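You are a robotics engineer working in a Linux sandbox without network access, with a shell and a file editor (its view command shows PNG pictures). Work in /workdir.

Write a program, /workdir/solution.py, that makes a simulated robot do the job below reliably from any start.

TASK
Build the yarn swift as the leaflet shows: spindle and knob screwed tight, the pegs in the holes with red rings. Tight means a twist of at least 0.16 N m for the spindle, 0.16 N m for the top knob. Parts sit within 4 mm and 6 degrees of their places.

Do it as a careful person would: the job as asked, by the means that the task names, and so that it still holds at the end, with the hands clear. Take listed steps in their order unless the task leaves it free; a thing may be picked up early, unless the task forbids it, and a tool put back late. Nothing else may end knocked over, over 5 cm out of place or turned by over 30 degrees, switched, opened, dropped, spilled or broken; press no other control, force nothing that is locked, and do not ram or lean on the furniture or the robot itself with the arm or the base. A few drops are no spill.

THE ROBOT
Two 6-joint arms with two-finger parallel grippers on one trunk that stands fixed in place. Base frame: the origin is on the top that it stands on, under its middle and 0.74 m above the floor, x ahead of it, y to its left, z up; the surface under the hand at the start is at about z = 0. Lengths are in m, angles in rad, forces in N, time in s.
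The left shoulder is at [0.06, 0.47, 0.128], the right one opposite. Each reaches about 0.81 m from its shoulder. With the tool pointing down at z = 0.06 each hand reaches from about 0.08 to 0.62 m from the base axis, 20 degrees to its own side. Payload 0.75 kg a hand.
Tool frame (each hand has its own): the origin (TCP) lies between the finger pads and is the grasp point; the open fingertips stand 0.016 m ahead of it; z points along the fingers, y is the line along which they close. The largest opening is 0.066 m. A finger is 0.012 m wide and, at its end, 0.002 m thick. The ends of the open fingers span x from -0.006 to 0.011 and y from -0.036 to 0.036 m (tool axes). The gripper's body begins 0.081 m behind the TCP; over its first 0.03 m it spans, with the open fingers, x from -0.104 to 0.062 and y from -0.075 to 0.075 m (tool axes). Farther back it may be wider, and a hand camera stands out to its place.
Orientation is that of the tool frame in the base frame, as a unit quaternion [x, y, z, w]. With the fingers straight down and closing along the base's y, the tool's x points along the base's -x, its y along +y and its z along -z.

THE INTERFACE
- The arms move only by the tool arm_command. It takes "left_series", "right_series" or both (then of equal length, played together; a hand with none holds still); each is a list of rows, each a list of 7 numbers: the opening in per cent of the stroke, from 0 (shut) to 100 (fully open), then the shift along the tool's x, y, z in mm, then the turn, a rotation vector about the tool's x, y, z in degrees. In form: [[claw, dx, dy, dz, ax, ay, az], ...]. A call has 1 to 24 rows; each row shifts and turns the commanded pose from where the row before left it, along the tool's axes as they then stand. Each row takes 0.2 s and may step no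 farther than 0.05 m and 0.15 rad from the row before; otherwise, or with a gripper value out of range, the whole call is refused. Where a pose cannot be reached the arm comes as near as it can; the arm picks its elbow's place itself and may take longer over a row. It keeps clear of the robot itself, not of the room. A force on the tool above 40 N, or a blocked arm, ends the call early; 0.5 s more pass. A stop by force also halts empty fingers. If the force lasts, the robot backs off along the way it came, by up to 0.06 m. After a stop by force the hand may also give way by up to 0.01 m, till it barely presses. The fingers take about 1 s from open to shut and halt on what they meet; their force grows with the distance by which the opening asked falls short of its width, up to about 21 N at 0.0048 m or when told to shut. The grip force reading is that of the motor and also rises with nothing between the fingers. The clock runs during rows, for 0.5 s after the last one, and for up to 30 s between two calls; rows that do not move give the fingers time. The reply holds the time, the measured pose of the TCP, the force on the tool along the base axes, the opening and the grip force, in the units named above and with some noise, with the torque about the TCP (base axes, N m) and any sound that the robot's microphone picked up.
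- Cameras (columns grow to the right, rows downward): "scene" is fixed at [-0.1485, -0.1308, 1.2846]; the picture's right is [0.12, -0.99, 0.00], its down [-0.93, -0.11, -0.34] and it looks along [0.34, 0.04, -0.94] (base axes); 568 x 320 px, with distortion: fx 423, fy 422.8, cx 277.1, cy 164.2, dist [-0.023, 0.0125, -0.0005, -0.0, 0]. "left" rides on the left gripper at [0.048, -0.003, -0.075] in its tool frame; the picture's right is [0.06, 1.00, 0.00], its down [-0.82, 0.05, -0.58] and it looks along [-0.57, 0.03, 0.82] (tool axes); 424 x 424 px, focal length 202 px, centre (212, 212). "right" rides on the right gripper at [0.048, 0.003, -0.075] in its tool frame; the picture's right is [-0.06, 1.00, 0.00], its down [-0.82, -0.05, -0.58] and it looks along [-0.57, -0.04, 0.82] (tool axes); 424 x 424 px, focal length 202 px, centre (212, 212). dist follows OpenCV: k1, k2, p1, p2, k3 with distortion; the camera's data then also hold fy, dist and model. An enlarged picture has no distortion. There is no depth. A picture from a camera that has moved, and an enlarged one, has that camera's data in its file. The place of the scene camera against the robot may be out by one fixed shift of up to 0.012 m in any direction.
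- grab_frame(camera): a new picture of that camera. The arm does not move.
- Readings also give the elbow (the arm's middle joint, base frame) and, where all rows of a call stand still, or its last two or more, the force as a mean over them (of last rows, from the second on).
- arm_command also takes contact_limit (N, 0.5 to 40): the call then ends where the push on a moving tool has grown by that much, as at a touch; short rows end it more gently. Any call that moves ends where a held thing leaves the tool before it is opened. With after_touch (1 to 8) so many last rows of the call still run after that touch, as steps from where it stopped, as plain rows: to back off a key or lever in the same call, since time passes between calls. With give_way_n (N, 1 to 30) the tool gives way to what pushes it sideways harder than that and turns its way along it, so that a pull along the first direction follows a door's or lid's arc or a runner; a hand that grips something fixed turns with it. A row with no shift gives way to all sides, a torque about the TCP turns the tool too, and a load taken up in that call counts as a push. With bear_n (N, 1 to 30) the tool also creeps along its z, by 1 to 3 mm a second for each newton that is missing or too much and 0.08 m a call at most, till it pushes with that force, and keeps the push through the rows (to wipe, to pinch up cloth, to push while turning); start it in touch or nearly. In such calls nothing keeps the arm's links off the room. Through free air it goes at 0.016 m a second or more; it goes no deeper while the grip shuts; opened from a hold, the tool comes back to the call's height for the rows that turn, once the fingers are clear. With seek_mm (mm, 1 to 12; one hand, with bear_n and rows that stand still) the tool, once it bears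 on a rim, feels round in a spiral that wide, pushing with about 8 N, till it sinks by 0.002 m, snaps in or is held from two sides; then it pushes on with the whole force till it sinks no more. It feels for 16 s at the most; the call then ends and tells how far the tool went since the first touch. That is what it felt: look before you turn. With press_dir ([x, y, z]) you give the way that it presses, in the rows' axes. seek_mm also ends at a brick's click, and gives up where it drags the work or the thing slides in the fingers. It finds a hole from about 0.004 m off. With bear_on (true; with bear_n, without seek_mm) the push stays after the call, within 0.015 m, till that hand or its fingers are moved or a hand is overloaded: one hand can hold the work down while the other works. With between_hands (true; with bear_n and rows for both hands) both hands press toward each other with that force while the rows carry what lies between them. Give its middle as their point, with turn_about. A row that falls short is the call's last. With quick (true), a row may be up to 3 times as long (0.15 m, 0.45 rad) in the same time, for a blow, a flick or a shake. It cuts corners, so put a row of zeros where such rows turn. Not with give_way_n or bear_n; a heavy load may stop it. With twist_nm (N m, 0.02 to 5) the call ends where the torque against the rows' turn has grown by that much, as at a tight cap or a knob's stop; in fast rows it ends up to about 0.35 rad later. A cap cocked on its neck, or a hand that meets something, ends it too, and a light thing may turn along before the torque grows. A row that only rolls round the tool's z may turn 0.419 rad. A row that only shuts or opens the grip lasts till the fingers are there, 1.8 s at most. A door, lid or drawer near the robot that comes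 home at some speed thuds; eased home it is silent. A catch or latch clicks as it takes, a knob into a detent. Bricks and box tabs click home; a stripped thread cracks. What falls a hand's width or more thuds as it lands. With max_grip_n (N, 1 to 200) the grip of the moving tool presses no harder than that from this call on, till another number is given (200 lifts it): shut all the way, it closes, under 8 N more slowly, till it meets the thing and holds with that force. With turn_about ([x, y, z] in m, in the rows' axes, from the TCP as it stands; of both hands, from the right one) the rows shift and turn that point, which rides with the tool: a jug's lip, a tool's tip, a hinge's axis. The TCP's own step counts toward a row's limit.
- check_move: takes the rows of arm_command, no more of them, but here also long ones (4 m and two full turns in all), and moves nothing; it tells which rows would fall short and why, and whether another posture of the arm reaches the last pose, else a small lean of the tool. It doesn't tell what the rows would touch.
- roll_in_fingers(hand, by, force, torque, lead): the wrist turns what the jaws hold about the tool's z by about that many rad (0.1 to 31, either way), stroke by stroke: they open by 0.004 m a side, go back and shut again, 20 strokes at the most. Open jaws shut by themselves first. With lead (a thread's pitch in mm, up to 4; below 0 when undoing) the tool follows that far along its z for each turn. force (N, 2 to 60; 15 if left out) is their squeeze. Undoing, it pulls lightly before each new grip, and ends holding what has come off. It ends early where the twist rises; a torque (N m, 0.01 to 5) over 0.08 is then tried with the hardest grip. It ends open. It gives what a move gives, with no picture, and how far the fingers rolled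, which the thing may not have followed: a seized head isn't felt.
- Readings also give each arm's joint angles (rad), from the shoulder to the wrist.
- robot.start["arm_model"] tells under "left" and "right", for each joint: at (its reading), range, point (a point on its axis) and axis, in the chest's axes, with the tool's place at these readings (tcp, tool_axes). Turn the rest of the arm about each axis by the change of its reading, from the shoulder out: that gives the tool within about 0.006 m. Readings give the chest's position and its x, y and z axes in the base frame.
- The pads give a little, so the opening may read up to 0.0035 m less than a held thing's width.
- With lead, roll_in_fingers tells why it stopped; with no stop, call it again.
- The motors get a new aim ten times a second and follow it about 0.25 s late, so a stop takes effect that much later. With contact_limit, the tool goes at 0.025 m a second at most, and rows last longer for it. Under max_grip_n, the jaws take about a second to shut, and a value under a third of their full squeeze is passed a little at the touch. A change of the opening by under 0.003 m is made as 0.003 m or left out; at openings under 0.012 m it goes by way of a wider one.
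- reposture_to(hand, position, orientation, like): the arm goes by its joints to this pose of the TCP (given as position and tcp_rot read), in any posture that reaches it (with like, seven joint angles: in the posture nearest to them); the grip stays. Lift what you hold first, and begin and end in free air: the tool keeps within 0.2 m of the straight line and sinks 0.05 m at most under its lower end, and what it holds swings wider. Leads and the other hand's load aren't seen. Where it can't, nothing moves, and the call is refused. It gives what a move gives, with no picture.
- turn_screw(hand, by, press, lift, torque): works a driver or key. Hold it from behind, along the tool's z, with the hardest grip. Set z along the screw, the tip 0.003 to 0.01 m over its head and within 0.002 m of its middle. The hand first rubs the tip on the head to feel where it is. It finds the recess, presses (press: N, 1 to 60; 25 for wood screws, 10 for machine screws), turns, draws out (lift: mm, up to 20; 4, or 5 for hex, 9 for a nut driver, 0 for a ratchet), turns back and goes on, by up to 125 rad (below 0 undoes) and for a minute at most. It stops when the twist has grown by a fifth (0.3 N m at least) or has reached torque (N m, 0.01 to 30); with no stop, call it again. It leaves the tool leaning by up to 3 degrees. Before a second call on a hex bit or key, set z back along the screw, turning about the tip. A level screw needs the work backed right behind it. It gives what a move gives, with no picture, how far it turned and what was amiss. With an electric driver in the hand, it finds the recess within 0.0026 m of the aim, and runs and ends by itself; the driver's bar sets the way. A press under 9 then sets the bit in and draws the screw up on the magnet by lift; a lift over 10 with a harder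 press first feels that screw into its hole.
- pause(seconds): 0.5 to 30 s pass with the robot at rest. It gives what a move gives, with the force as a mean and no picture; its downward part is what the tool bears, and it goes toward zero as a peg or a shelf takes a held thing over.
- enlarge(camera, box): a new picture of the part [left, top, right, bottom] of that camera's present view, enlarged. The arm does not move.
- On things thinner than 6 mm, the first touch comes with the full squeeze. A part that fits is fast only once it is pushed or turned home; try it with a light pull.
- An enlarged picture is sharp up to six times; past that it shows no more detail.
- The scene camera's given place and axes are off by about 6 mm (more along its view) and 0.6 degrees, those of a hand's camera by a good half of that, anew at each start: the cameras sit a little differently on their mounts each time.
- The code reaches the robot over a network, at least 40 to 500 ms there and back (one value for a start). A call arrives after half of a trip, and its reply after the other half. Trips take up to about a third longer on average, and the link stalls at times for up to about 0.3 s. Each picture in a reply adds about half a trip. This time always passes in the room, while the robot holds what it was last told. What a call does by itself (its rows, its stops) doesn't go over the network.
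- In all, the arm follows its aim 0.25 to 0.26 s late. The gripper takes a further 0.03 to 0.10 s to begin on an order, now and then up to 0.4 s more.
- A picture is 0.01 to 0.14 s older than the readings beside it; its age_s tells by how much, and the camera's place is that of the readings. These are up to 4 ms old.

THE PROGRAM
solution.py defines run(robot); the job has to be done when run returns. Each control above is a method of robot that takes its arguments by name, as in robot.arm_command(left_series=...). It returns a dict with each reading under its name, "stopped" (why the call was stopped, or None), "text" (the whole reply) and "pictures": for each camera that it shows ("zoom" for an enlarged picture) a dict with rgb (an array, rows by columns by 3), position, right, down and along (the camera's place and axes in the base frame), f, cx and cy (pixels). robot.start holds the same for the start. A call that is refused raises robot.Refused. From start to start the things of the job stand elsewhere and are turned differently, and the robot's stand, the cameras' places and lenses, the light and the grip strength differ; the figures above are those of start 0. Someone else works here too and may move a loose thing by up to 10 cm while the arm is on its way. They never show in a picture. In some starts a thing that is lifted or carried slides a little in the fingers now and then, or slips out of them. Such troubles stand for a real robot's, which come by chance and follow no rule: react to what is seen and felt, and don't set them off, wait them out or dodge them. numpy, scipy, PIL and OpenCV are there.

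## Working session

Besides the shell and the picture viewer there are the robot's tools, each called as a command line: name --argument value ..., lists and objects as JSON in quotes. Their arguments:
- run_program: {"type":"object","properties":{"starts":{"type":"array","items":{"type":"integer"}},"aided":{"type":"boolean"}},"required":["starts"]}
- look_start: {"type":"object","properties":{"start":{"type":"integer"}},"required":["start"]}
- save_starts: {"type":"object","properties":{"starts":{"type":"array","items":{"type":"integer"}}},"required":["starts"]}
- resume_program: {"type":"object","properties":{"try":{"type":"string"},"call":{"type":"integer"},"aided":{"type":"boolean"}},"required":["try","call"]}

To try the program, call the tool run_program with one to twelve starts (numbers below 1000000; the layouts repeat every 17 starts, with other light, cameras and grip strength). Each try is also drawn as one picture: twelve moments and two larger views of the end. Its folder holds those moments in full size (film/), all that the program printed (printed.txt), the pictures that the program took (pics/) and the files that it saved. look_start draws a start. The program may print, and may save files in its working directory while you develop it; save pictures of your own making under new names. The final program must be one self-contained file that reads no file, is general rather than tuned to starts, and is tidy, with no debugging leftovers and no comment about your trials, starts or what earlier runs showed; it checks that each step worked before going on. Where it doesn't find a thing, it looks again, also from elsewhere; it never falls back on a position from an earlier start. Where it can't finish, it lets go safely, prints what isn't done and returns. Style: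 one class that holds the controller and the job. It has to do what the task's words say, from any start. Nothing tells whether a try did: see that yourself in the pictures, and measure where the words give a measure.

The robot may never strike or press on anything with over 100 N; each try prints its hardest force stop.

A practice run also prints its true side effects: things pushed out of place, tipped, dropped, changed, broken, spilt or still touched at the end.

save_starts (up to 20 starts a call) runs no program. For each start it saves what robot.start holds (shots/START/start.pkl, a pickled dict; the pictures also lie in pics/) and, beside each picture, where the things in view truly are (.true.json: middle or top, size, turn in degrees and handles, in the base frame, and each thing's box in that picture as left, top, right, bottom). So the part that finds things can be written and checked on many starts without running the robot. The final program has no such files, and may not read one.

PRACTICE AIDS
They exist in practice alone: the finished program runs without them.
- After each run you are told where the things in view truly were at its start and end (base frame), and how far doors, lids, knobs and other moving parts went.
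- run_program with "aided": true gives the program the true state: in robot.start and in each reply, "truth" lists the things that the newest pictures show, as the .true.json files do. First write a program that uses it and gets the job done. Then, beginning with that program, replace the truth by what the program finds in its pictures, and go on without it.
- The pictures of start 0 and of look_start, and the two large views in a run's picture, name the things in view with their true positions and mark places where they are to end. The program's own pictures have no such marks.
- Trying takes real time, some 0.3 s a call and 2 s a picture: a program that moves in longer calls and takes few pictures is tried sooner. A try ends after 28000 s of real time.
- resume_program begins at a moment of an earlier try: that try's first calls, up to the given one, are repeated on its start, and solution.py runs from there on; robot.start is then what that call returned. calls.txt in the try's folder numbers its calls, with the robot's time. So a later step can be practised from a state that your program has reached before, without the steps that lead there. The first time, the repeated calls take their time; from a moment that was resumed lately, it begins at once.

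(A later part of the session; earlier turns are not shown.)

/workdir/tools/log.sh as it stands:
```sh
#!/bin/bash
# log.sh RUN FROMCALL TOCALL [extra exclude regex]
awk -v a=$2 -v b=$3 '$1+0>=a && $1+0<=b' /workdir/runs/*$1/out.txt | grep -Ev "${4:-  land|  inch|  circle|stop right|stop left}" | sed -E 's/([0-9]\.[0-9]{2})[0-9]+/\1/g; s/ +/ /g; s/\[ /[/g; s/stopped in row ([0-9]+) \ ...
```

```bash
cd /workdir && grep -l "537 1100 home" runs/038_*/out.txt; f=$(grep -l "537 1100 home" runs/038_*/out.txt); tools/log.sh $(basename $(dirname $f)) 440 560 "land" | cut -c1-110; tools/log.sh 038_start131 200 456 "land|reached|gap" | cut -c1-110 | awk '{k=$3; if(k=="inch"){n++; if(n<=3||n%4==0)print} else {n=0;print}}' | head -190
```

```text
runs/038_start124/out.txt
445 909 swift 0.7 [-1.52 -0.89 0.38 1.36]
449 920 last look knob 0.7 [0.48 0.4 0.8 0.3 -0.15 -0.09]
452 927 reached [0.81 0.1 0.01]
453 928 gap knob 28.7
454 931 stroke None -0.84 0.09 [271.03 -156.14 110.98] [-0.3, 1.6, 4.1] 28.7
455 935 stroke None 0.97 0.08 [269.53 -155.26 110.67] [1.0, 1.4, 1.0] 28.7
456 938 stroke None 2.6 0.09 [270.52 -153.67 110.15] [-0.8, 0.4, 1.2] 28.40
456 938 height 6.42
460 943 regrip 0.69 [0.21 -1.05 -0.61]
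461 946 reached [0.74 0.59 -0.81]
462 947 gap knob 28.09
463 952 stroke None -0.82 0.1 [270.85 -156.32 110.4 ] [0.7, 1.5, 5.9] 28.09
464 956 stroke None 1.0 0.11 [269.64 -155.56 110.17] [0.0, 0.8, -1.6] 28.09
465 959 stroke None 2.61 0.06 [270.92 -154.28 109.73] [-1.8, -3.1, 5.1] 28.09
465 959 height 5.39
469 965 regrip 0.7 [-0.21 -0.86 -0.24]
472 971 reached [0.67 0.48 0.52]
473 972 gap knob 28.09
474 977 stroke None -0.83 0.1 [271.07 -156.92 107.49] [-0.5, -1.0, 6.5] 28.09
475 981 stroke None 0.99 0.06 [269.86 -156.45 107.27] [1.2, 2.4, -1.4] 28.09
476 984 stroke None 2.61 0.05 [270.44 -155.47 106.94] [-0.5, 0.1, 2.7] 28.09
476 984 height 4.35
480 990 regrip 0.68 [0.22 -0.66 0.07]
484 998 reached [1.53 1.08 0.45]
485 999 gap knob 29.0
486 1003 stroke None -0.83 0.05 [270.7 -160.1 107.2] [1.5, 2.2, 7.2] 29.0
487 1006 stroke None 1.0 0.05 [269.18 -158.64 106.47] [0.5, 0.4, 2.3] 29.0
488 1010 stroke None 2.6 0.1 [271.16 -158.64 106.35] [0.2, -1.0, -0.4] 29.0
488 1010 height 3.32
492 1016 regrip 0.69 [-0.13 -0.45 0.22]
495 1021 reached [0.13 0.64 0.33]
496 1022 gap knob 28.09
497 1028 stroke None -0.81 0.07 [271.21 -160.79 105.8 ] [-1.6, 0.5, 5.0] 28.09
498 1032 stroke None 1.01 0.1 [270.1 -160.43 105.36] [-0.3, 2.4, 1.5] 28.09
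499 1035 stroke None 2.61 0.05 [270.78 -159.84 105.14] [-1.5, -0.8, 2.0] 28.09
499 1035 height 2.28
503 1040 regrip 0.71 [0.05 -0.14 -0.47]
507 1048 reached [-0.99 0.62 1.25]
508 1050 gap knob 28.7
509 1054 stroke None -0.82 0.1 [270.51 -160.2 103.89] [0.8, 0.3, 3.7] 28.40
510 1057 stroke None 1.0 0.06 [270.81 -160.53 103.35] [-0.3, -0.7, 4.3] 28.40
511 1061 stroke None 2.6 0.07 [270.49 -160.95 103.33] [0.9, 1.3, 0.6] 28.40
511 1061 height 1.25
515 1066 regrip 0.71 [0.12 -0.69 0.1 ]
516 1069 reached [-0.89 -0.16 -0.58]
517 1070 gap knob 28.7
518 1074 stop right TQ10 asked; the commanded pose is now the measured one
518 1074 stroke TQ10 -1.58 -0.22 [270.6 -161.11 104.98] [-0.2, -0.4, 0.2] 28.7
519 1074 inch -0.23 [-1.7, -3.0, 16.0] [270.53 -161.22 104.58] -90.65
520 1075 inch 0.1 [-0.2, -2.4, 16.7] [270.44 -161.23 104.37] -89.92
521 1076 inch 0.16 [0.2, -0.3, 13.6] [270.44 -161.23 104.37] -87.85
522 1077 inch 0.1 [-1.3, -2.0, 15.7] [270.56 -161.42 103.68] -86.06
523 1078 inch 0.03 [-1.0, -1.5, 17.1] [270.57 -161.32 102.98] -84.22
524 1079 inch -0.09 [-0.3, -1.4, 15.8] [270.37 -161.13 102.37] -81.65
525 1080 inch -0.14 [-0.5, -1.2, 17.1] [270.49 -161.53 100.97] -79.72
526 1080 inch -0.19 [-0.8, -1.7, 18.0] [270.4 -161.42 99.58] -77.88
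526 1080 height 1.00
530 1087 regrip 0.43 [-1.24 -0.09 0.83]
535 1097 reached [0.08 0.09 0.38]
536 1098 gap knob 28.40
537 1100 home [0.7 7.01 0. ] [0.92 6.92 12.04] [-4.0, -9.6, 3.1]
539 1101 stop right TQ3 asked; the commanded pose is now the measured one
539 1101 stroke TQ3 -2.54 -0.03 [271. -160.99 99.36] [1.9, 1.5, -1.3] 27.5
540 1102 inch 0.12 [-2.2, -2.7, 14.6] [271.2 -160.9 99.26] -145.90
541 1103 inch 0.27 [-1.7, -0.1, 13.8] [271.21 -160.9 99.26] -144.63
542 1104 inch 0.29 [-1.9, -2.5, 15.6] [271.21 -160.9 99.16] -142.54
545 1108 ===== setting a peg in the pale arm real 1807 cpu 129
549 1113 rest [7.94 0.49 0.03]
556 1120 swift 0.65 [0.04 -0.95 0.1 18.48]
558 1125 rings pale arm -1 0.81 [0.14 0.87 0.14]
560 1129 rings pale arm 1 0.8 [0.14 0.91 0.16]
200 396 ===== tightening the spindle real 685 cpu 35
205 403 swift 0.65 [-0.34 -2.56 -0.06 0. ]
205 403 drag foot right [24.85 2.75 0. ]
213 418 dragged [15.49 3.96 0. ] [-4.2, -3.3, 2.2]
214 420 dragged [22.75 3.92 0. ] [-6.2, -4.9, 5.2]
221 432 swift 0.11 [-4.29 1.22 0.15 0. ]
221 432 swift 0.69 [-22.31 -1.46 0.62 0. ]
225 439 swift 0.69 [-0.22 0.14 -0.58 0. ]
225 439 drag foot right [24.85 2.75 0. ]
233 455 dragged [15.8 4.06 -0. ] [-5.6, -5.9, 5.7]
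234 456 dragged [23.64 3.33 0. ] [-5.4, -3.3, 4.3]
241 469 swift 0.13 [-5.1 1.91 -0.68 0. ]
241 469 swift 0.67 [-23.32 -0.78 0.59 0. ]
245 476 swift 0.71 [0.14 -0. -0.1 0. ]
245 476 drag foot right [24.85 2.75 0. ]
254 492 dragged [13.68 3.38 0. ] [-5.9, -5.5, 7.5]
255 494 dragged [23.73 3.43 0. ] [-5.4, -4.5, 5.7]
262 506 swift 0.12 [-3.85 1.08 -1.71 0. ]
262 506 swift 0.68 [-23.6 -0.92 0.21 0. ]
266 514 swift 0.7 [-0.05 0.24 0.04 0. ]
266 514 drag foot right [24.85 2.75 0. ]
275 530 dragged [12.7 4.09 0. ] [-6.8, -6.6, 7.6]
276 532 dragged [24.13 4.32 0. ] [-7.0, -3.0, 5.5]
283 544 swift 0.12 [-4.62 0.34 -0.31 0. ]
283 544 swift 0.7 [-23.9 -1.83 -0.04 0. ]
287 552 swift 0.72 [0. 0.17 -0.01 0. ]
290 558 last look spindle 0.57 [0.21 0.06 1.13 -0.3 0.06 -0.18]
295 573 stroke None -0.71 0.07 [182.21 -59.79 64.5 ] [-0.8, -2.5, 9.2] 28.5
296 576 stroke None 1.11 0.04 [180.53 -58.95 64.06] [0.0, 2.8, 3.3] 28.5
297 579 stroke None 2.61 0.08 [181.73 -60.23 64.06] [-0.5, -2.3, -1.8] 28.29
297 579 height 6.50
301 585 regrip 0.63 [-0. -0.43 -0.92]
304 595 stroke None -0.82 0.06 [182.9 -62.49 62.25] [-0.8, -2.6, 5.6] 28.0
305 599 stroke None 0.99 0.08 [180.61 -62.05 61.83] [-0.2, 2.0, 3.5] 28.0
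306 602 stroke None 2.61 0.07 [181.93 -61.3 61.34] [-0.5, -3.0, 0.7] 28.0
306 602 height 5.46
310 608 regrip 0.64 [0.07 -0.04 -0.02]
314 620 stroke None -0.83 0.09 [183.38 -64.29 60.53] [0.0, -2.3, 4.4] 28.0
315 623 stroke None 0.99 0.06 [181.29 -64.04 60.32] [-0.4, 2.1, 0.2] 28.0
316 626 stroke None 2.6 0.04 [182.13 -61.98 59.92] [-0.4, -1.5, 1.6] 28.0
316 626 height 4.43
320 632 regrip 0.65 [0.11 -0.16 0.33]
326 644 home [-1.73 7.66 0. ] [-1.99 7.07 4.34] [-1.6, -10.8, 5.0]
328 651 stroke None -0.83 0.1 [184.02 -64.35 60.82] [0.4, 0.7, 4.2] 28.0
329 654 stroke None 0.99 0.08 [185.26 -64.97 60.29] [-0.1, 1.1, 4.9] 28.0
330 658 stroke None 2.61 0.14 [184.34 -67.23 60.13] [-1.1, -3.2, -1.9] 28.0
330 658 height 3.39
334 663 regrip 0.59 [-0.34 0.53 -0.05]
339 672 home [-2.97 8.55 0. ] [-3.17 8.37 5.55] [-1.5, -11.0, 5.0]
341 678 stroke None -0.84 0.14 [185.7 -66.55 59.28] [0.4, -0.1, 7.4] 28.0
342 682 stroke None 0.97 0.08 [185.8 -66.63 58.64] [0.7, 0.0, 2.2] 28.0
343 685 stroke None 2.63 0.06 [185.95 -68.04 58.49] [-0.4, -1.5, -0.8] 28.0
343 685 height 2.35
347 691 regrip 0.58 [-0.15 0.16 0.22]
351 698 home [-4.43 11.97 0. ] [-4.69 10.43 7.03] [-0.5, -10.8, 5.7]
353 704 stroke None -0.85 0.08 [187.43 -69.51 57.8 ] [0.1, -0.8, 7.6] 28.0
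354 708 stroke None 0.97 0.05 [187.19 -69.64 57.17] [0.7, 2.3, 0.2] 28.0
355 711 stroke None 2.62 0.06 [187.14 -69.35 56.79] [-1.6, -2.2, 1.6] 28.0
355 711 height 1.31
359 717 regrip 0.57 [-0.26 -0.38 0.27]
363 724 home [-5.36 13.38 0. ] [-5.53 8.92 7.99] [-0.1, -9.6, 4.5]
365 729 stop right TQ12 asked; the commanded pose is now the measured one
365 729 stroke TQ12 -1.38 -0.25 [187.84 -67.92 56.76] [-0.7, -1.3, -0.5] 28.0
366 730 inch -0.15 [-1.5, -3.7, 11.1] [188.18 -68.13 56.36] -79.12
367 731 inch 0.14 [-1.9, -4.9, 12.3] [188.12 -68.15 56.1 ] -78.17
368 732 inch 0.15 [-3.1, -4.0, 15.6] [187.85 -68.15 55.15] -76.55
369 733 inch 0.19 [-1.3, -3.1, 16.0] [188.06 -68.04 54.54] -74.77
371 735 height 1.03
375 740 regrip 0.43 [-2.22 -0.15 0.39]
381 752 home [-4.92 9.83 0. ] [-4.18 5.64 12.41] [-0.4, -9.9, 2.7]
383 754 stop right TQ3 asked; the commanded pose is now the measured one
383 754 stroke TQ3 -2.36 -0.17 [188.65 -62.14 51.97] [-0.1, -1.6, -2.4] 28.0
384 755 inch -0.18 [-2.7, -7.2, 15.0] [188.96 -61.94 51.55] -135.80
385 756 inch 0.04 [-0.5, -3.5, 13.3] [189.19 -62.04 50.61] -135.01
386 757 inch 0.17 [-0.6, -2.0, 15.1] [189.42 -62.06 50.05] -133.40
387 758 inch 0.23 [-2.3, -1.9, 16.0] [189.74 -61.87 49.94] -131.23
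391 762 inch 0.06 [0.6, -3.0, 21.9] [191.78 -61.5 50.15] -122.78
395 765 inch 0.13 [1.0, -0.2, 22.7] [193.97 -61.8 50.22] -115.72
399 769 inch 0.2 [2.4, -0.3, 20.1] [195.87 -62.62 50.38] -107.92
403 772 inch 0.27 [1.8, 0.2, 19.6] [197.65 -63.91 50.45] -100.53
407 776 inch 0.12 [1.7, -2.1, 21.6] [199.48 -65.7 50.38] -92.62
408 778 stop right stopped in row 5 (right hand): the held thing left the tool; the commanded pose is now the 
408 778 TROUBLE the spindle slipped out of the right hand
410 781 ===== tightening the spindle real 1185 cpu 53
415 788 swift 0.66 [-3.56 8.24 -0.29 -0. ]
418 795 last look spindle 0.56 [0.38 -0.1 -0.32 -0.75 -0.58 0.03]
423 805 stop right TQ2 asked; the commanded pose is now the measured one
423 805 stroke TQ2 -2.71 -0.17 [183.83 -59.69 57.52] [-1.0, -2.3, -2.5] 28.0
424 806 inch -0.16 [-1.8, -3.6, 15.6] [184.08 -59.2 55.76] -155.94
425 806 inch 0.07 [-0.9, -2.2, 12.5] [184.21 -59.01 55.23] -154.80
426 807 inch 0.17 [-1.3, -2.2, 12.4] [184.62 -58.71 54.92] -152.94
427 808 inch 0.07 [0.7, -0.3, 16.0] [184.96 -58.31 53.19] -150.57
429 810 height 0.69
433 816 regrip 0.51 [-4.66 -3.45 1.4 ]
436 821 stop right TQ2 asked; the commanded pose is now the measured one
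436 821 stroke TQ2 -2.6 -0.18 [182.55 -61.21 52.78] [-0.6, -0.9, -0.5] 28.29
437 822 inch -0.09 [-1.7, -4.7, 14.0] [182.77 -61.12 52.55] -149.26
438 823 inch 0.11 [0.1, -2.6, 15.0] [182.69 -60.94 52.32] -148.38
439 824 inch 0.21 [0.5, -1.7, 13.2] [182.73 -60.73 51.38] -146.70
440 825 inch 0.11 [-0.1, -1.1, 15.1] [183.07 -60.55 50.63] -143.93
444 828 inch 0.15 [0.4, -1.5, 22.3] [184.22 -59.98 50.07] -136.61
448 832 inch 0.05 [1.3, -0.5, 24.1] [186.44 -59.4 50.32] -128.33
452 836 inch 0.27 [1.3, 1.3, 20.6] [188.54 -59.01 50.51] -121.43
456 840 ===== putting on the washer real 1244 cpu 57
```

```bash
cd /workdir && ls && wc -l src/*.py && cat src/h_job.py
```

```text
dev
pics
runs
shots
solution.py
src
start0
tools
view
   188 src/a_geometry.py
   183 src/b_shapes.py
    62 src/c_vision.py
    98 src/c_x.py
   233 src/c_y.py
   429 src/d_motion.py
   161 src/e_find.py
   224 src/f_plan.py
   127 src/g_handle.py
   505 src/h_job.py
    66 src/i_run.py
  2276 total

    # ---- the swift

    def move_swift(self, pose):
        for thing in self.swift:
            thing.pose = pose @ thing.place

    def built(self, thing):
        return any(thing is other for other in self.swift)

    def build_in(self, thing, place):
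        thing.place = place
        self.swift.append(thing)
        self.move_swift(self.foot.pose)

    def fit_swift(self, pictures, places):
        """Fit the whole swift from the first of these places that suits; its arms may have turned. Returns how well."""
        shape, yaw, best = joined(self.swift), yaw_of(self.foot.pose), (None, 0.0)
        turning = [thing for thing in self.swift if thing.name in ARMS]
        spread = (4 * MM, 4 * MM, 2 * MM, 0.002, 0.002, 0.05 * bool(turning))
        for place, turns in itertools.product(places, [[0], range(-90, 90, 3)][:1 + bool(turning)]):
            pose = max((shift(*place[:2], 0) @ turn("z", yaw + angle * DEG) for angle in turns), key=lambda pose: sum(
                colour_share(pictures, thing.shape, pose @ thing.place, ()) for thing in turning))
            best = max(best, best_fit(pictures, shape, [pose], spread, (5, 10), frame=pose), key=lambda item: item[1])
            if best[1] > CLEAR:
                break
        self.note("swift", round(best[1], 2), best[0] is not None and step_of(invert(self.foot.pose) @ best[0])[[0, 1, 2, 5]] / (MM, MM, MM, DEG))
        if best[1] > FAIR:
            self.move_swift(best[0])
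        return best[1] > FAIR

    def swift_places(self, grid):
        """Where the votes suggest the swift's foot or the middle of its pale arm."""
        taken = self.blocks_of(self.swift) + robot_blocks() + self.furniture
        poses = candidates(grid, "foot", taken, RESTS["foot"])[:3]
        if self.built(self.parts["pale arm"]):
            poses += candidates(grid, "pale arm", taken, [SEATS["pale arm"].place])[:3]
        return [pose[:3, 3] for pose in poses]

    def await_rest(self):
        """Wait till the scene camera shows the swift's arms at rest: they run on for long after the least push."""
        shot = self.lens["scene"]
        view = Record(camera=self.told_camera(shot), f=shot["f"], centre=(shot["cx"], shot["cy"]))
        place, depth = project(view, self.foot.pose[:3, 3] + 0.08 * UP)
        half = 0.22 * shot["f"] / depth
        box = np.clip([*place - half, *place + half], 0, shot["rgb"].shape[1::-1] * 2).astype(int).tolist()
        before = None
        for index in range(14):
            self.update(self.robot.pause(seconds=min(1 + 2 * index, 10)))
            now = tone_of(self.robot.enlarge(camera="scene", box=box)["pictures"]["zoom"]["rgb"], 2)
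            if index:
                self.note("rest", np.array([share_changed(before, now, least) * 1000 for least in (0.03, 0.055, 0.08)]))
            if index and share_changed(before, now) < 0.001:
                break
            before = now

    def locate_swift(self):
        """Measure where the swift stands and how it is turned. Returns the pictures that show it."""
        if self.built(self.parts["pale arm"]):
            self.await_rest()
        for attempt in range(4):
            pictures, centre = self.close_ups(self.foot), self.foot.pose[:3, 3]
            if self.fit_swift(pictures, [centre]):
                return pictures
            if attempt > 0:
                pictures += self.views_of(centre + 0.04 * UP, 0.3, [None], 4, self.swift) if attempt == 1 else self.survey()
            self.fit_swift(best_views(pictures, self.foot.shape, self.foot.pose, (), 6),
                           self.swift_places(self.count_votes(pictures, centre, 0.35)))
        raise Trouble("the swift can't be made out")

    def review(self):
        """Locate the swift and see that its newest part is still on."""
        pictures, last = self.locate_swift(), self.swift[-1]
        if last is not self.foot and not last.tight:
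            if grade(pictures, last.shape, last.pose, self.blocks_of([last]))[1] < DIM:
                self.check(last)

    def in_place(self, thing):
        """Whether a close look shows this part of the swift in its place."""
        pose, score = grade(self.close_ups(thing), thing.shape, thing.pose, self.blocks_of([thing]), 2)
        miss = carry(pose, thing.shape.middle) - carry(thing.pose, thing.shape.middle)
        self.note("check", thing.name, round(score, 2), miss / MM, round(tilt_of(pose) / DEG, 1))
        return score >= DIM and np.linalg.norm(miss) < 8 * MM and miss[2] < 3.5 * MM

    def check(self, thing):
        """Strike a part off the swift if it isn't in its place, even after the swift is located anew."""
        if not self.in_place(thing):
            self.locate_swift()
            if not self.in_place(thing):
                self.swift = [other for other in self.swift if other is not thing]
                raise Trouble(f"the {thing.name} is not in its place")

    def drag(self, group, suits):
        """Drag the group of things, with the fingertips on the first, to a place that suits. Returns whether there is one."""
        plan = self.best_drag(group, suits)
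        if not plan:
            return False
        hand, tool, way = plan
        self.note("drag", group[0].name, hand, way / MM)
        if self.held[hand]:
            self.relay(self.held[hand], self.picks(self.held[hand]))
            return True
        self.park(OTHER[hand])
        self.set_gap(hand, 0)
        self.travel(hand, joints_for(hand, shift(*STANDOFF * UP) @ tool))
        self.land(hand, shift(0, 0, 30 * MM) @ tool, FINGERTIP, UP, 2 * MM)
        self.slide(hand, -27 * MM * UP, contact_limit=8)
        while self.push(hand) < 7:
            if (self.tool(hand) - tool)[2, 3] < -10 * MM or self.slide(hand, -2 * MM * UP):
                raise Trouble(f"the {hand} fingers missed the {group[0].name}")
        start, moved = self.tool(hand), np.zeros(3)
        for _ in range(3):
            if np.linalg.norm(way - moved) > 5 * MM and np.linalg.norm(self.state[f"{hand}_force"][:2]) < 22:
                self.slide(hand, way - moved, 4 * MM, contact_limit=25)
                moved = (self.tool(hand) - start)[:3, 3] * (1, 1, 0)
                self.note("  dragged", moved / MM, self.state[f"{hand}_force"])
        for thing in group:
            thing.pose = shift(*moved) @ thing.pose
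        self.relax(hand)
        self.slide(hand, STANDOFF * UP)
        return True

    def free_screws(self):
        """Drag the swift, if need be, to where its screws can be turned."""
        for _ in range(4):
            if not self.can_screw(4 * MM) and self.drag(self.swift, lambda: self.can_screw(12 * MM)):
                self.locate_swift()

    def clear_picks(self, thing):
        """The ways to take the thing, once it is dragged into the open or what is in the way is moved."""
        def in_the_open():
            return self.grasps(thing, thing.pose)

        for _ in range(4):
            if not self.holder(thing):
                self.measure(thing)
            picks = self.picks(thing)
            if picks:
                return picks
            if thing.rack or not self.drag([thing], in_the_open):
                skin = carry(thing.pose, thing.shape.skin)
                loose = [(distances(other.shape.blocks(other.pose), skin).min(), other) for other in self.parts.values()
                         if self.known(other) and other is not thing and not self.built(other)]
                gap, other = min(loose, key=lambda item: item[0], default=(1, None))
                if gap < 0.04:
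                    self.set_aside(other, [column(shift(*point[:2], 0), 0.04, (0, 0.03)) for point in skin[::4]])
                elif self.drag(self.swift, in_the_open):
                    self.locate_swift()
                else:
                    break
        raise Trouble(f"there is no room to take the {thing.name}")

    def set_aside(self, thing, keep_off):
        self.measure(thing)
        self.relay(thing, self.picks(thing), None, keep_off)

    def fetch(self, thing, place):
        """Get the thing into a hand that can bring it to its place on the foot. Returns that hand's grasp."""
        for _ in range(6):
            picks, puts = self.clear_picks(thing), self.puts(thing, self.foot.pose @ place)
            if not puts:
                self.drag(self.swift, lambda: self.puts(thing, self.foot.pose @ place))
                raise Trouble(f"the place of the {thing.name} was out of reach")
            way = self.best_way(thing, picks, puts)
            if not way:
                self.relay(thing, picks, puts)
            elif self.holder(thing) == way.put.hand:
                return way.put
            else:
                self.note("way", thing.name, way.pick.hand, way.put.hand, round(way.cost, 1))
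                self.carry_along(thing, way)
        raise Trouble(f"the {thing.name} could not be fetched")

    def relay(self, thing, picks, puts=None, keep_off=()):
        """Lay the thing on a free spot, if possible one from where one of the puts can follow."""
        options = []
        for spot in itertools.islice(self.free_spots(thing, keep_off), 40 if picks else 0):
            there = self.grasps(thing, spot)
            way = self.best_way(thing, picks, there)
            if way:
                onward = self.best_way(thing, there, puts) if puts else way
                options.append((way.cost + (onward.cost if onward else 50), spot, way))
                if sum(cost < 50 for cost, _, _ in options) > 3:
                    break
        if not options:
            raise Trouble(f"there is no free spot for the {thing.name}")
        _, spot, way = min(options, key=lambda option: option[0])
        self.note("relay", thing.name, spot[:3, 3], way.pick.hand, way.put.hand)
        self.carry_along(thing, way)
        self.put_down(way.put.hand, spot @ way.put.spin)

    def sight(self, hand, host, place):
        """Hover beside the held thing's place on the host things and measure both. Returns that place's pose."""
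        thing = self.held[hand]
        seat = SEATS[thing.name]
        over = shift(0, 0, seat.depth + HOVER) @ host[0].pose @ place @ invert(thing.in_tool)
        asides = [(-12, 0), (-6, 0), (0, 0)] if thing.shape.round else [(0, side * y) for y in (34, 26, 16, 0) for side in (1, -1)]
        goals = [self.within_range(hand, shift(*(over[:3, :2] @ aside) * (MM, MM, 0)) @ over) for aside in asides]
        room = self.room_test(hand)
        self.travel(hand, next((q for q in goals if q is not None and room(q) > 4 * MM), goals[-1]))
        entry = carry(host[0].pose @ place, seat.nose + seat.depth * UP)
        pictures = [self.photograph(hand, (entry + carry(thing.pose, seat.nose)) / 2, 0.035),
                    self.photograph(hand, entry - 0.03 * UP, 0.1)]
        self.inspect(hand)
        shape, blocks = joined(host), self.blocks_of(host)
        guesses = [host[0].pose @ turn("y", tilt) for tilt in ROCKING[:1 if host[0] is self.foot else None]]
        pose, quality = best_fit(pictures, shape, guesses, (4 * MM, 4 * MM, 2 * MM, 0.005, 0.005, 0.03), (2, 4, 7), blocks, shift(*entry))
        self.note("sight", round(quality, 2), (carry(pose @ place, seat.nose + seat.depth * UP) - entry) / MM,
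                  step_of(pose @ invert(host[0].pose))[3:] / DEG)
        if quality < DIM:
            raise Trouble("the swift is no longer where it was")
        if host[0] is self.foot:
            self.move_swift(pose)
        return pose @ place

    def aim_at(self, hand, pose, within=0.7 * MM):
        """Bring the held thing to rest at pose."""
        thing = self.held[hand]
        self.land(hand, pose @ invert(thing.in_tool), carry(thing.in_tool, SEATS[thing.name].nose), UP, within)

    def wiggle(self, hand, pose, radius, petals):
        """Move the held thing round pose: in a circle, or in petals that pass through its middle."""
        centre = pose @ invert(self.held[hand].in_tool)
        angles = np.linspace(0, 2 * np.pi, 24) if petals else np.arange(14) * np.pi / 6
        spots = radius * np.cos(petals / 2 * angles) * np.exp(1j * (angles + self.random.uniform(0, 2 * np.pi)))
        self.trace(hand, [shift(spot.real, spot.imag, 0) @ centre for spot in spots])

    def work_down(self, hand, pose, goal, wiggles):
        """Lower the held thing to less than goal above pose, feeling round where it catches. Returns its height."""
        thing = self.held[hand]
        high = self.lower(hand, pose[2, 3])
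        self.note("lower", high / MM, goal / MM, (thing.pose - pose)[:2, 3] / MM, self.state[f"{hand}_force"])
        for radius, petals in wiggles:
            if high > goal:
                level = (forward(hand, self.aim[hand]) @ thing.in_tool - pose)[2, 3] + (self.push(hand) - 5) * 0.4 * MM
                self.wiggle(hand, shift(0, 0, level) @ pose, radius, petals)
                high = self.lower(hand, pose[2, 3])
                self.note("wiggle", radius / MM, high / MM, (thing.pose - pose)[:2, 3] / MM, self.state[f"{hand}_force"])
        return high

    def slip_on(self, hand, pose):
        """Slide the held thing down the spindle to pose."""
        thing = self.held[hand]
        self.aim_at(hand, shift(0, 0, SEATS[thing.name].depth + 2.5 * MM) @ pose)
        if self.work_down(hand, pose, 2.5 * MM, WIGGLES) > 2.5 * MM:
            raise Trouble(f"the {thing.name} does not go into its place")

    def start_screw(self, hand, pose):
        """Give the held screw its first turn in the thread at pose. Returns how high it then stands."""
        thing, roll = self.held[hand], self.joints(hand)[5]
        aside = (pose @ invert(thing.in_tool))[:3, 1] * (9 * MM, 9 * MM, 0)
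        self.aim_at(hand, shift(*aside + (SEATS[thing.name].depth + 5 * MM) * UP) @ pose, 2 * MM)
        rim = self.lower(hand, pose[2, 3])
        self.note("rim", rim / MM, (thing.pose - pose)[:2, 3] / MM)
        self.slide(hand, 15 * MM * UP)
        self.aim_at(hand, shift(0, 0, rim + 2.5 * MM) @ pose)
        high = self.work_down(hand, pose, rim - 1.3 * MM, WIGGLES[:2])
        if high > rim - 1.3 * MM:
            raise Trouble(f"the {thing.name} does not find its thread")
        self.stroke(hand)
        self.note("first stroke", (high - thing.pose[2, 3] + pose[2, 3]) / MM)
        if thing.pose[2, 3] - pose[2, 3] > high - 0.4 * MM:
            self.twist(hand, roll - self.joints(hand)[5], RUNNING_PRESS)
            raise Trouble(f"the thread of the {thing.name} does not catch")
        return thing.pose[2, 3] - pose[2, 3]

    def watch_peg(self, hand, arm, place, pose):
        """Measure the held peg and its place on the arm, which dips and swings under the least push. Returns that place."""
        peg, hole = self.held[hand], carry(pose, 16 * MM * UP)
        picture = self.photograph(hand, hole, 0.055)
        guesses = [pose @ invert(place) @ turn("z", swing * DEG) @ turn("y", np.sign(place[0, 3]) * dip * DEG)
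                   for swing in (0, -1, 1, -2, 2, -3, 3, -4, 4, -5, 5) for dip in (0, 1.5, 3, 4.5)]
        seen, quality = best_fit([picture], arm.shape, guesses, (MM, MM, 4 * MM, 0.02, 0.02, 0.01), (2,), self.blocks_of([arm]), shift(*hole))
        peg.pose, score = fit([picture], peg.shape, picture.tool @ peg.in_tool, (0.3 * MM, 0.3 * MM, MM, 0.02, 0.02, 1e-4), 2 * MM,
                              frame=picture.tool)
        peg.in_tool = invert(picture.tool) @ peg.pose
        self.note("peg", round(quality, 2), round(score, 2), (seen @ place - pose)[:3, 3] / MM, (peg.pose - seen @ place)[:3, 3] / MM)
        if min(quality, score) < DIM:
            raise Trouble("the peg and its hole can't be made out")
        return (seen @ place)[:3, 3]

    def set_peg(self, hand, arm, place):
        peg = self.held[hand]
        for _ in range(5):
            pose = self.sight(hand, [arm], place)
            self.aim_at(hand, shift(0, 0, 19 * MM) @ pose)
            for height, most in ((9 * MM, 12.5 * MM), (-2.5 * MM, 3 * MM)):
                self.slide(hand, ((pose - peg.pose)[2, 3] + height) * UP, 3 * MM)
                hole = self.watch_peg(hand, arm, place, pose)
                for radius in (1.2 * MM, 2 * MM):
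                    if peg.pose[2, 3] - hole[2] > most:
                        self.wiggle(hand, shift(*hole[:2] - pose[:2, 3], height) @ pose, radius, 4)
                        hole = self.watch_peg(hand, arm, place, pose)
                if peg.pose[2, 3] - hole[2] > most:
                    break
            else:
                return
            self.slide(hand, ((pose - peg.pose)[2, 3] + 35 * MM) * UP)
        raise Trouble("the peg does not go into its hole")

    def sits_at(self, thing, place):
        """Whether the thing turns out to be at its place on the foot already."""
        def miss():
            return carry(thing.pose, thing.shape.middle) - carry(self.foot.pose @ place, thing.shape.middle)

        if self.holder(thing) or not self.known(thing) or np.linalg.norm(miss()) > 0.03:
            return False
        self.measure(thing)
        return np.linalg.norm(miss()[:2]) < 3 * MM and abs(miss()[2]) < 3 * MM + 4 * MM * (thing.name in SCREWS) \
            and tilt_of(thing.pose) < 6 * DEG and (thing.shape.round or abs((self.foot.pose @ place)[:3, 0] @ thing.pose[:3, 1]) < 0.1)

    def mount_part(self, thing, place, arm=None):
        """Fetch the thing and put it at place on the foot, a peg into the arm."""
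        if self.sits_at(thing, place):
            return self.build_in(thing, shift(0, 0, (thing.pose - self.foot.pose @ place)[2, 3] * (thing.name in SCREWS)) @ place)
        put = self.fetch(thing, place)
        hand = put.hand
        self.park(OTHER[hand])
        if arm:
            self.set_peg(hand, arm, invert(arm.place) @ place @ put.spin)
        elif thing.name in SCREWS:
            place = shift(0, 0, self.start_screw(hand, self.sight(hand, self.swift, place @ put.spin))) @ place
        else:
            self.slip_on(hand, self.sight(hand, self.swift, place @ put.spin))
        self.back_off(hand, put.gap)
        self.build_in(thing, place)

    # ---- screwing

    def twist(self, hand, angle, press, **options):
        """Turn the held thing clockwise about its own axis, pressing it straight down with about this force."""
        thing, reach = self.held[hand], np.linalg.norm((self.tool(hand)[:3, 3] - shoulder(hand))[:2])
        give = (self.state[f"{hand}_force"] - press * UP) * (SIDE_GIVE, SIDE_GIVE, GIVE * reach**2)
        start = shift(*give) @ forward(hand, self.aim[hand] + self.lead[hand])
        centre = shift(*carry(start, carry(thing.in_tool, thing.shape.middle) * (1, 0, 1)))
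        angles = np.linspace(0, angle, 2 + int(abs(angle) / 0.13))[1:]
        path = [joints_for(hand, centre @ shift(0, 0, -LEAD * part) @ turn("z", -part) @ invert(centre) @ start)
                for part in angles]
        self.aim[hand], self.lead[hand] = path[-1], np.zeros(6)
        return self.follow(hand, path, **options)

    def stroke(self, hand):
        """Turn the held thing as far as the wrist goes, or till the fingers slide down it. Returns whether it is tight."""
        drags, floor = self.drags[hand], self.tool(hand)[2, 3] - MOST_SINK
        while (left := STROKE / 2 - self.joints(hand)[5]) > 0.1 and self.tool(hand)[2, 3] > floor:
            stop = self.twist(hand, min(left, 1.8), RUNNING_PRESS, twist_nm=0.11)
            self.note("stroke", stop and stop[:60], round(self.joints(hand)[5], 2), self.torque(hand), self.tool(hand)[:3, 3] / MM,
                      self.state[f"{hand}_force"], self.gap(hand) / MM)
            if not stop and self.torque(hand) < np.median(drags) + 0.09:
                drags.append(self.torque(hand))
            elif self.tighten(hand, np.median(drags), floor):
                return True
        return False

    def tighten(self, hand, drag, floor):
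        """Turn by small steps, pressing so that the foot stays put. Returns whether the torque beyond drag got tight."""
        torques = [0.0]
        for index in range(24):
            if self.twist(hand, 2 * DEG * (index > 0), min(14 + index, 22)):
                raise Trouble(f"the {hand} hand was stopped while it tightened")
            torques.append(self.torque(hand) - drag)
            self.note("  inch", round(torques[-1], 2), self.state[f"{hand}_force"], self.tool(hand)[:3, 3] / MM, self.joints(hand)[5] / DEG)
            if self.tool(hand)[2, 3] < floor:
                break
            if min(torques[-2:]) > TIGHT:
                return True
            if self.joints(hand)[5] > 2.88 or index > 4 and max(torques[-4:]) < 0.06:
                break
        return False

    def screw_home(self, thing):
        """Turn the thing that stands in its thread till it is tight."""
        self.free_screws()
        grip = GRIPS[thing.name][0]
        options = [self.best_grasp(hand, thing, thing.pose, grip, 0.01, True) for hand in SIDES]
        if not any(options):
            raise Trouble(f"the {thing.name} is out of reach")
        best = min(filter(None, options), key=lambda option: option.cost)
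        hand, home = best.hand, SEATS[thing.name].place
        self.park(OTHER[hand])
        self.grasp(thing, best, best.spin)
        spot, high = thing.pose[:3, 3], (thing.pose - self.foot.pose @ home)[2, 3]
        for _ in range(16):
            roll = self.joints(hand)[5]
            thing.tight = self.stroke(hand)
            if thing.tight:
                break
            high = max(high - LEAD * (self.joints(hand)[5] - roll), 0)
            thing.place = shift(0, 0, high) @ home
            self.note("height", high / MM)
            self.regrip(hand, grip)
            astray = (spot - thing.pose[:3, 3]) * (1, 1, 0)
            if np.linalg.norm(astray) > 7 * MM:  # the foot wanders under the strokes
                self.slide(hand, astray, 3 * MM, contact_limit=15)
                self.note("home", astray / MM, (spot - thing.pose[:3, 3]) / MM, self.state[f"{hand}_force"])
                self.relax(hand)
        self.back_off(hand, grip.width + OPENING)
        if not thing.tight:
            raise Trouble(f"the {thing.name} does not get tight")
        thing.place = home
        self.move_swift(self.foot.pose)

    def regrip(self, hand, grip):
        """Open the fingers, roll the wrist back and take the thing in its thread anew."""
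        thing = self.held[hand]
        x, y, _ = carry(self.tool(hand), thing.in_tool[:3, 3] * (1, 0, 1))
        self.move_swift(shift(x, y, self.foot.pose[2, 3]) @ turn("z", yaw_of(self.foot.pose)))
        self.relax(hand)
        self.held[hand] = None
        self.set_gap(hand, grip.width + 20 * MM)
        back = -STROKE / 2 - self.joints(hand)[5]
        self.aim[hand][5] += back
        self.play(hand, [self.command[hand] @ turn("z", angle) for angle in np.linspace(0, back, 16)[1:]])
        picture = self.photograph(hand, carry(thing.pose, thing.shape.middle), 0.04)
        places = [(0, 0, 0), *ring_points([0, 0, 0], 9 * MM, 8)[0]]  # an opening finger may take the thing along
        pose, quality = best_fit([picture], thing.shape, [shift(*place) @ thing.pose for place in places],
                                 (5 * MM, 5 * MM, 0.7 * MM, 0.003, 0.003, 1e-4), (3, 8))
        self.note("regrip", round(quality, 2), (pose - thing.pose)[:3, 3] / MM)
        if quality < FAIR:
            raise Trouble(f"the {thing.name} has left its place")
        pose = shift(*pose[:3, 3]) @ turn("z", yaw_of(self.tool(hand)) - yaw_of(grip.tool))
        self.trace(hand, [shift(0, 0, height * MM) @ pose @ grip.tool for height in (3, 6, 6, 4, 2, 1, 0)])
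        if np.linalg.norm((self.tool(hand) - pose @ grip.tool)[:2, 3]) > 1.8 * MM:
            self.land(hand, shift(0, 0, 2 * MM) @ pose @ grip.tool)
        self.advance(hand, pose @ grip.tool)
        self.close_on(hand, thing, pose, grip)

    # ---- the steps

    def prepare(self):
        """Calibrate the arms and find what is on the table."""
        self.first_survey = pictures = self.survey()
        self.furniture = (leaflets(self.calibrate(pictures)) or FIRST_GUESS[1:]) + UNSEEN
        for hand in SIDES:
            self.table[hand] = table_tone([picture for picture in pictures if picture.hand == hand])
        for picture in pictures:
            picture.table = self.table[picture.hand]
        self.take_stock(pictures)
        if not self.known(self.foot):
            self.search(self.foot)
        for thing in [*self.racks, *(self.parts[name] for name in ARMS)]:
            if not self.known(thing):
                with contextlib.suppress(Trouble):
                    self.search(thing)
        spots = TABLE[0] + np.moveaxis(np.indices(self.bare.shape), 0, -1) * CELL
        self.bare += np.linalg.norm(spots - self.foot.pose[:2, 3], axis=2) < 0.085  # nothing else lies under the foot
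        self.swift = [self.foot]

    def add_part(self, thing):
        self.free_screws()
        if thing.name == "pale arm":
            for arm in (self.parts["dark arm"], thing):
                if not self.holder(arm):
                    self.measure(arm)
            self.move_swift(shift(*self.foot.pose[:3, 3]) @ turn("z", self.cross_yaw()))
        self.mount_part(thing, SEATS[thing.name].place)

    def marked_hole(self, arm, side):
        """The place on the foot of a peg in the red-ringed hole at one end of the arm."""
        point = carry(arm.pose, [side * 0.15, 0, 18 * MM])
        holes = [at for at in PEG_HOLES if at * side > 0]
        for count in (1, 3):
            for picture in self.views_of(point, 0.18, [0.06], count, self.swift):
                pose, quality = best_fit([picture], arm.shape, [arm.pose @ turn("y", tilt) for tilt in ROCKING],
                                         (3 * MM, 3 * MM, MM, 0.005, 0.005, 0.02), (3, 6), frame=shift(*point))
                tones = [sample(picture.tone, project(picture, carry(pose, ring_points([at, 0, 18 * MM], 7 * MM, 24)[0]))[0])
                         for at in holes]
                redness = np.array([np.median(tone[:, 0] - tone[:, 1]) for tone in tones])
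                self.note("rings", arm.name, side, round(quality, 2), redness)
                if redness.max() > np.median(redness) + 0.2:
                    return arm.place @ shift(holes[redness.argmax()], 0, 0) @ SEATS["peg"].place
        raise Trouble(f"no red ring is seen at an end of the {arm.name}")

    def add_peg(self, arm, side):
        for name, end in itertools.product(ARMS, (-1, 1)):
            if (name, end) not in self.holes:
                self.holes[name, end] = self.marked_hole(self.parts[name], end)
        place = self.holes[arm.name, side]
        loose = [peg for peg in self.pegs if not self.built(peg)]
        peg = min(loose, key=lambda peg: (not self.holder(peg), peg.place is not place, not peg.rack,
                                          self.effort(peg, self.foot.pose @ place)))
        self.mount_part(peg, place, arm)

    def look_over(self):
        """See that the pegs stand in their places, and take the hands away."""
        for peg in self.pegs:
            self.check(peg)
        for hand in SIDES:
            self.park(hand)
        self.finished = True

    def steps_left(self):
        """What is still to do, in the leaflet's order: (words, method, arguments)."""
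        steps = [] if self.swift else [("finding the parts", self.prepare, ())]
        for name in ("spindle", "washer", "pale arm", "dark arm", "knob"):
            thing = self.parts[name]
            if not self.built(thing):
                steps.append((f"putting on the {name}", self.add_part, (thing,)))
            if name in SCREWS and not thing.tight:
                steps.append((f"tightening the {name}", self.screw_home, (thing,)))
        for name, side in itertools.product(ARMS, (-1, 1)):
            end = (SEATS[name].place @ shift(side, 0, 0))[:2, 3]
            if not any(self.built(peg) and peg.place[:2, 3] @ end > 0.1 for peg in self.pegs):
                steps.append((f"setting a peg in the {name}", self.add_peg, (self.parts[name], side)))
        return steps + [("the last look", self.look_over, ())] * (not self.finished)
```

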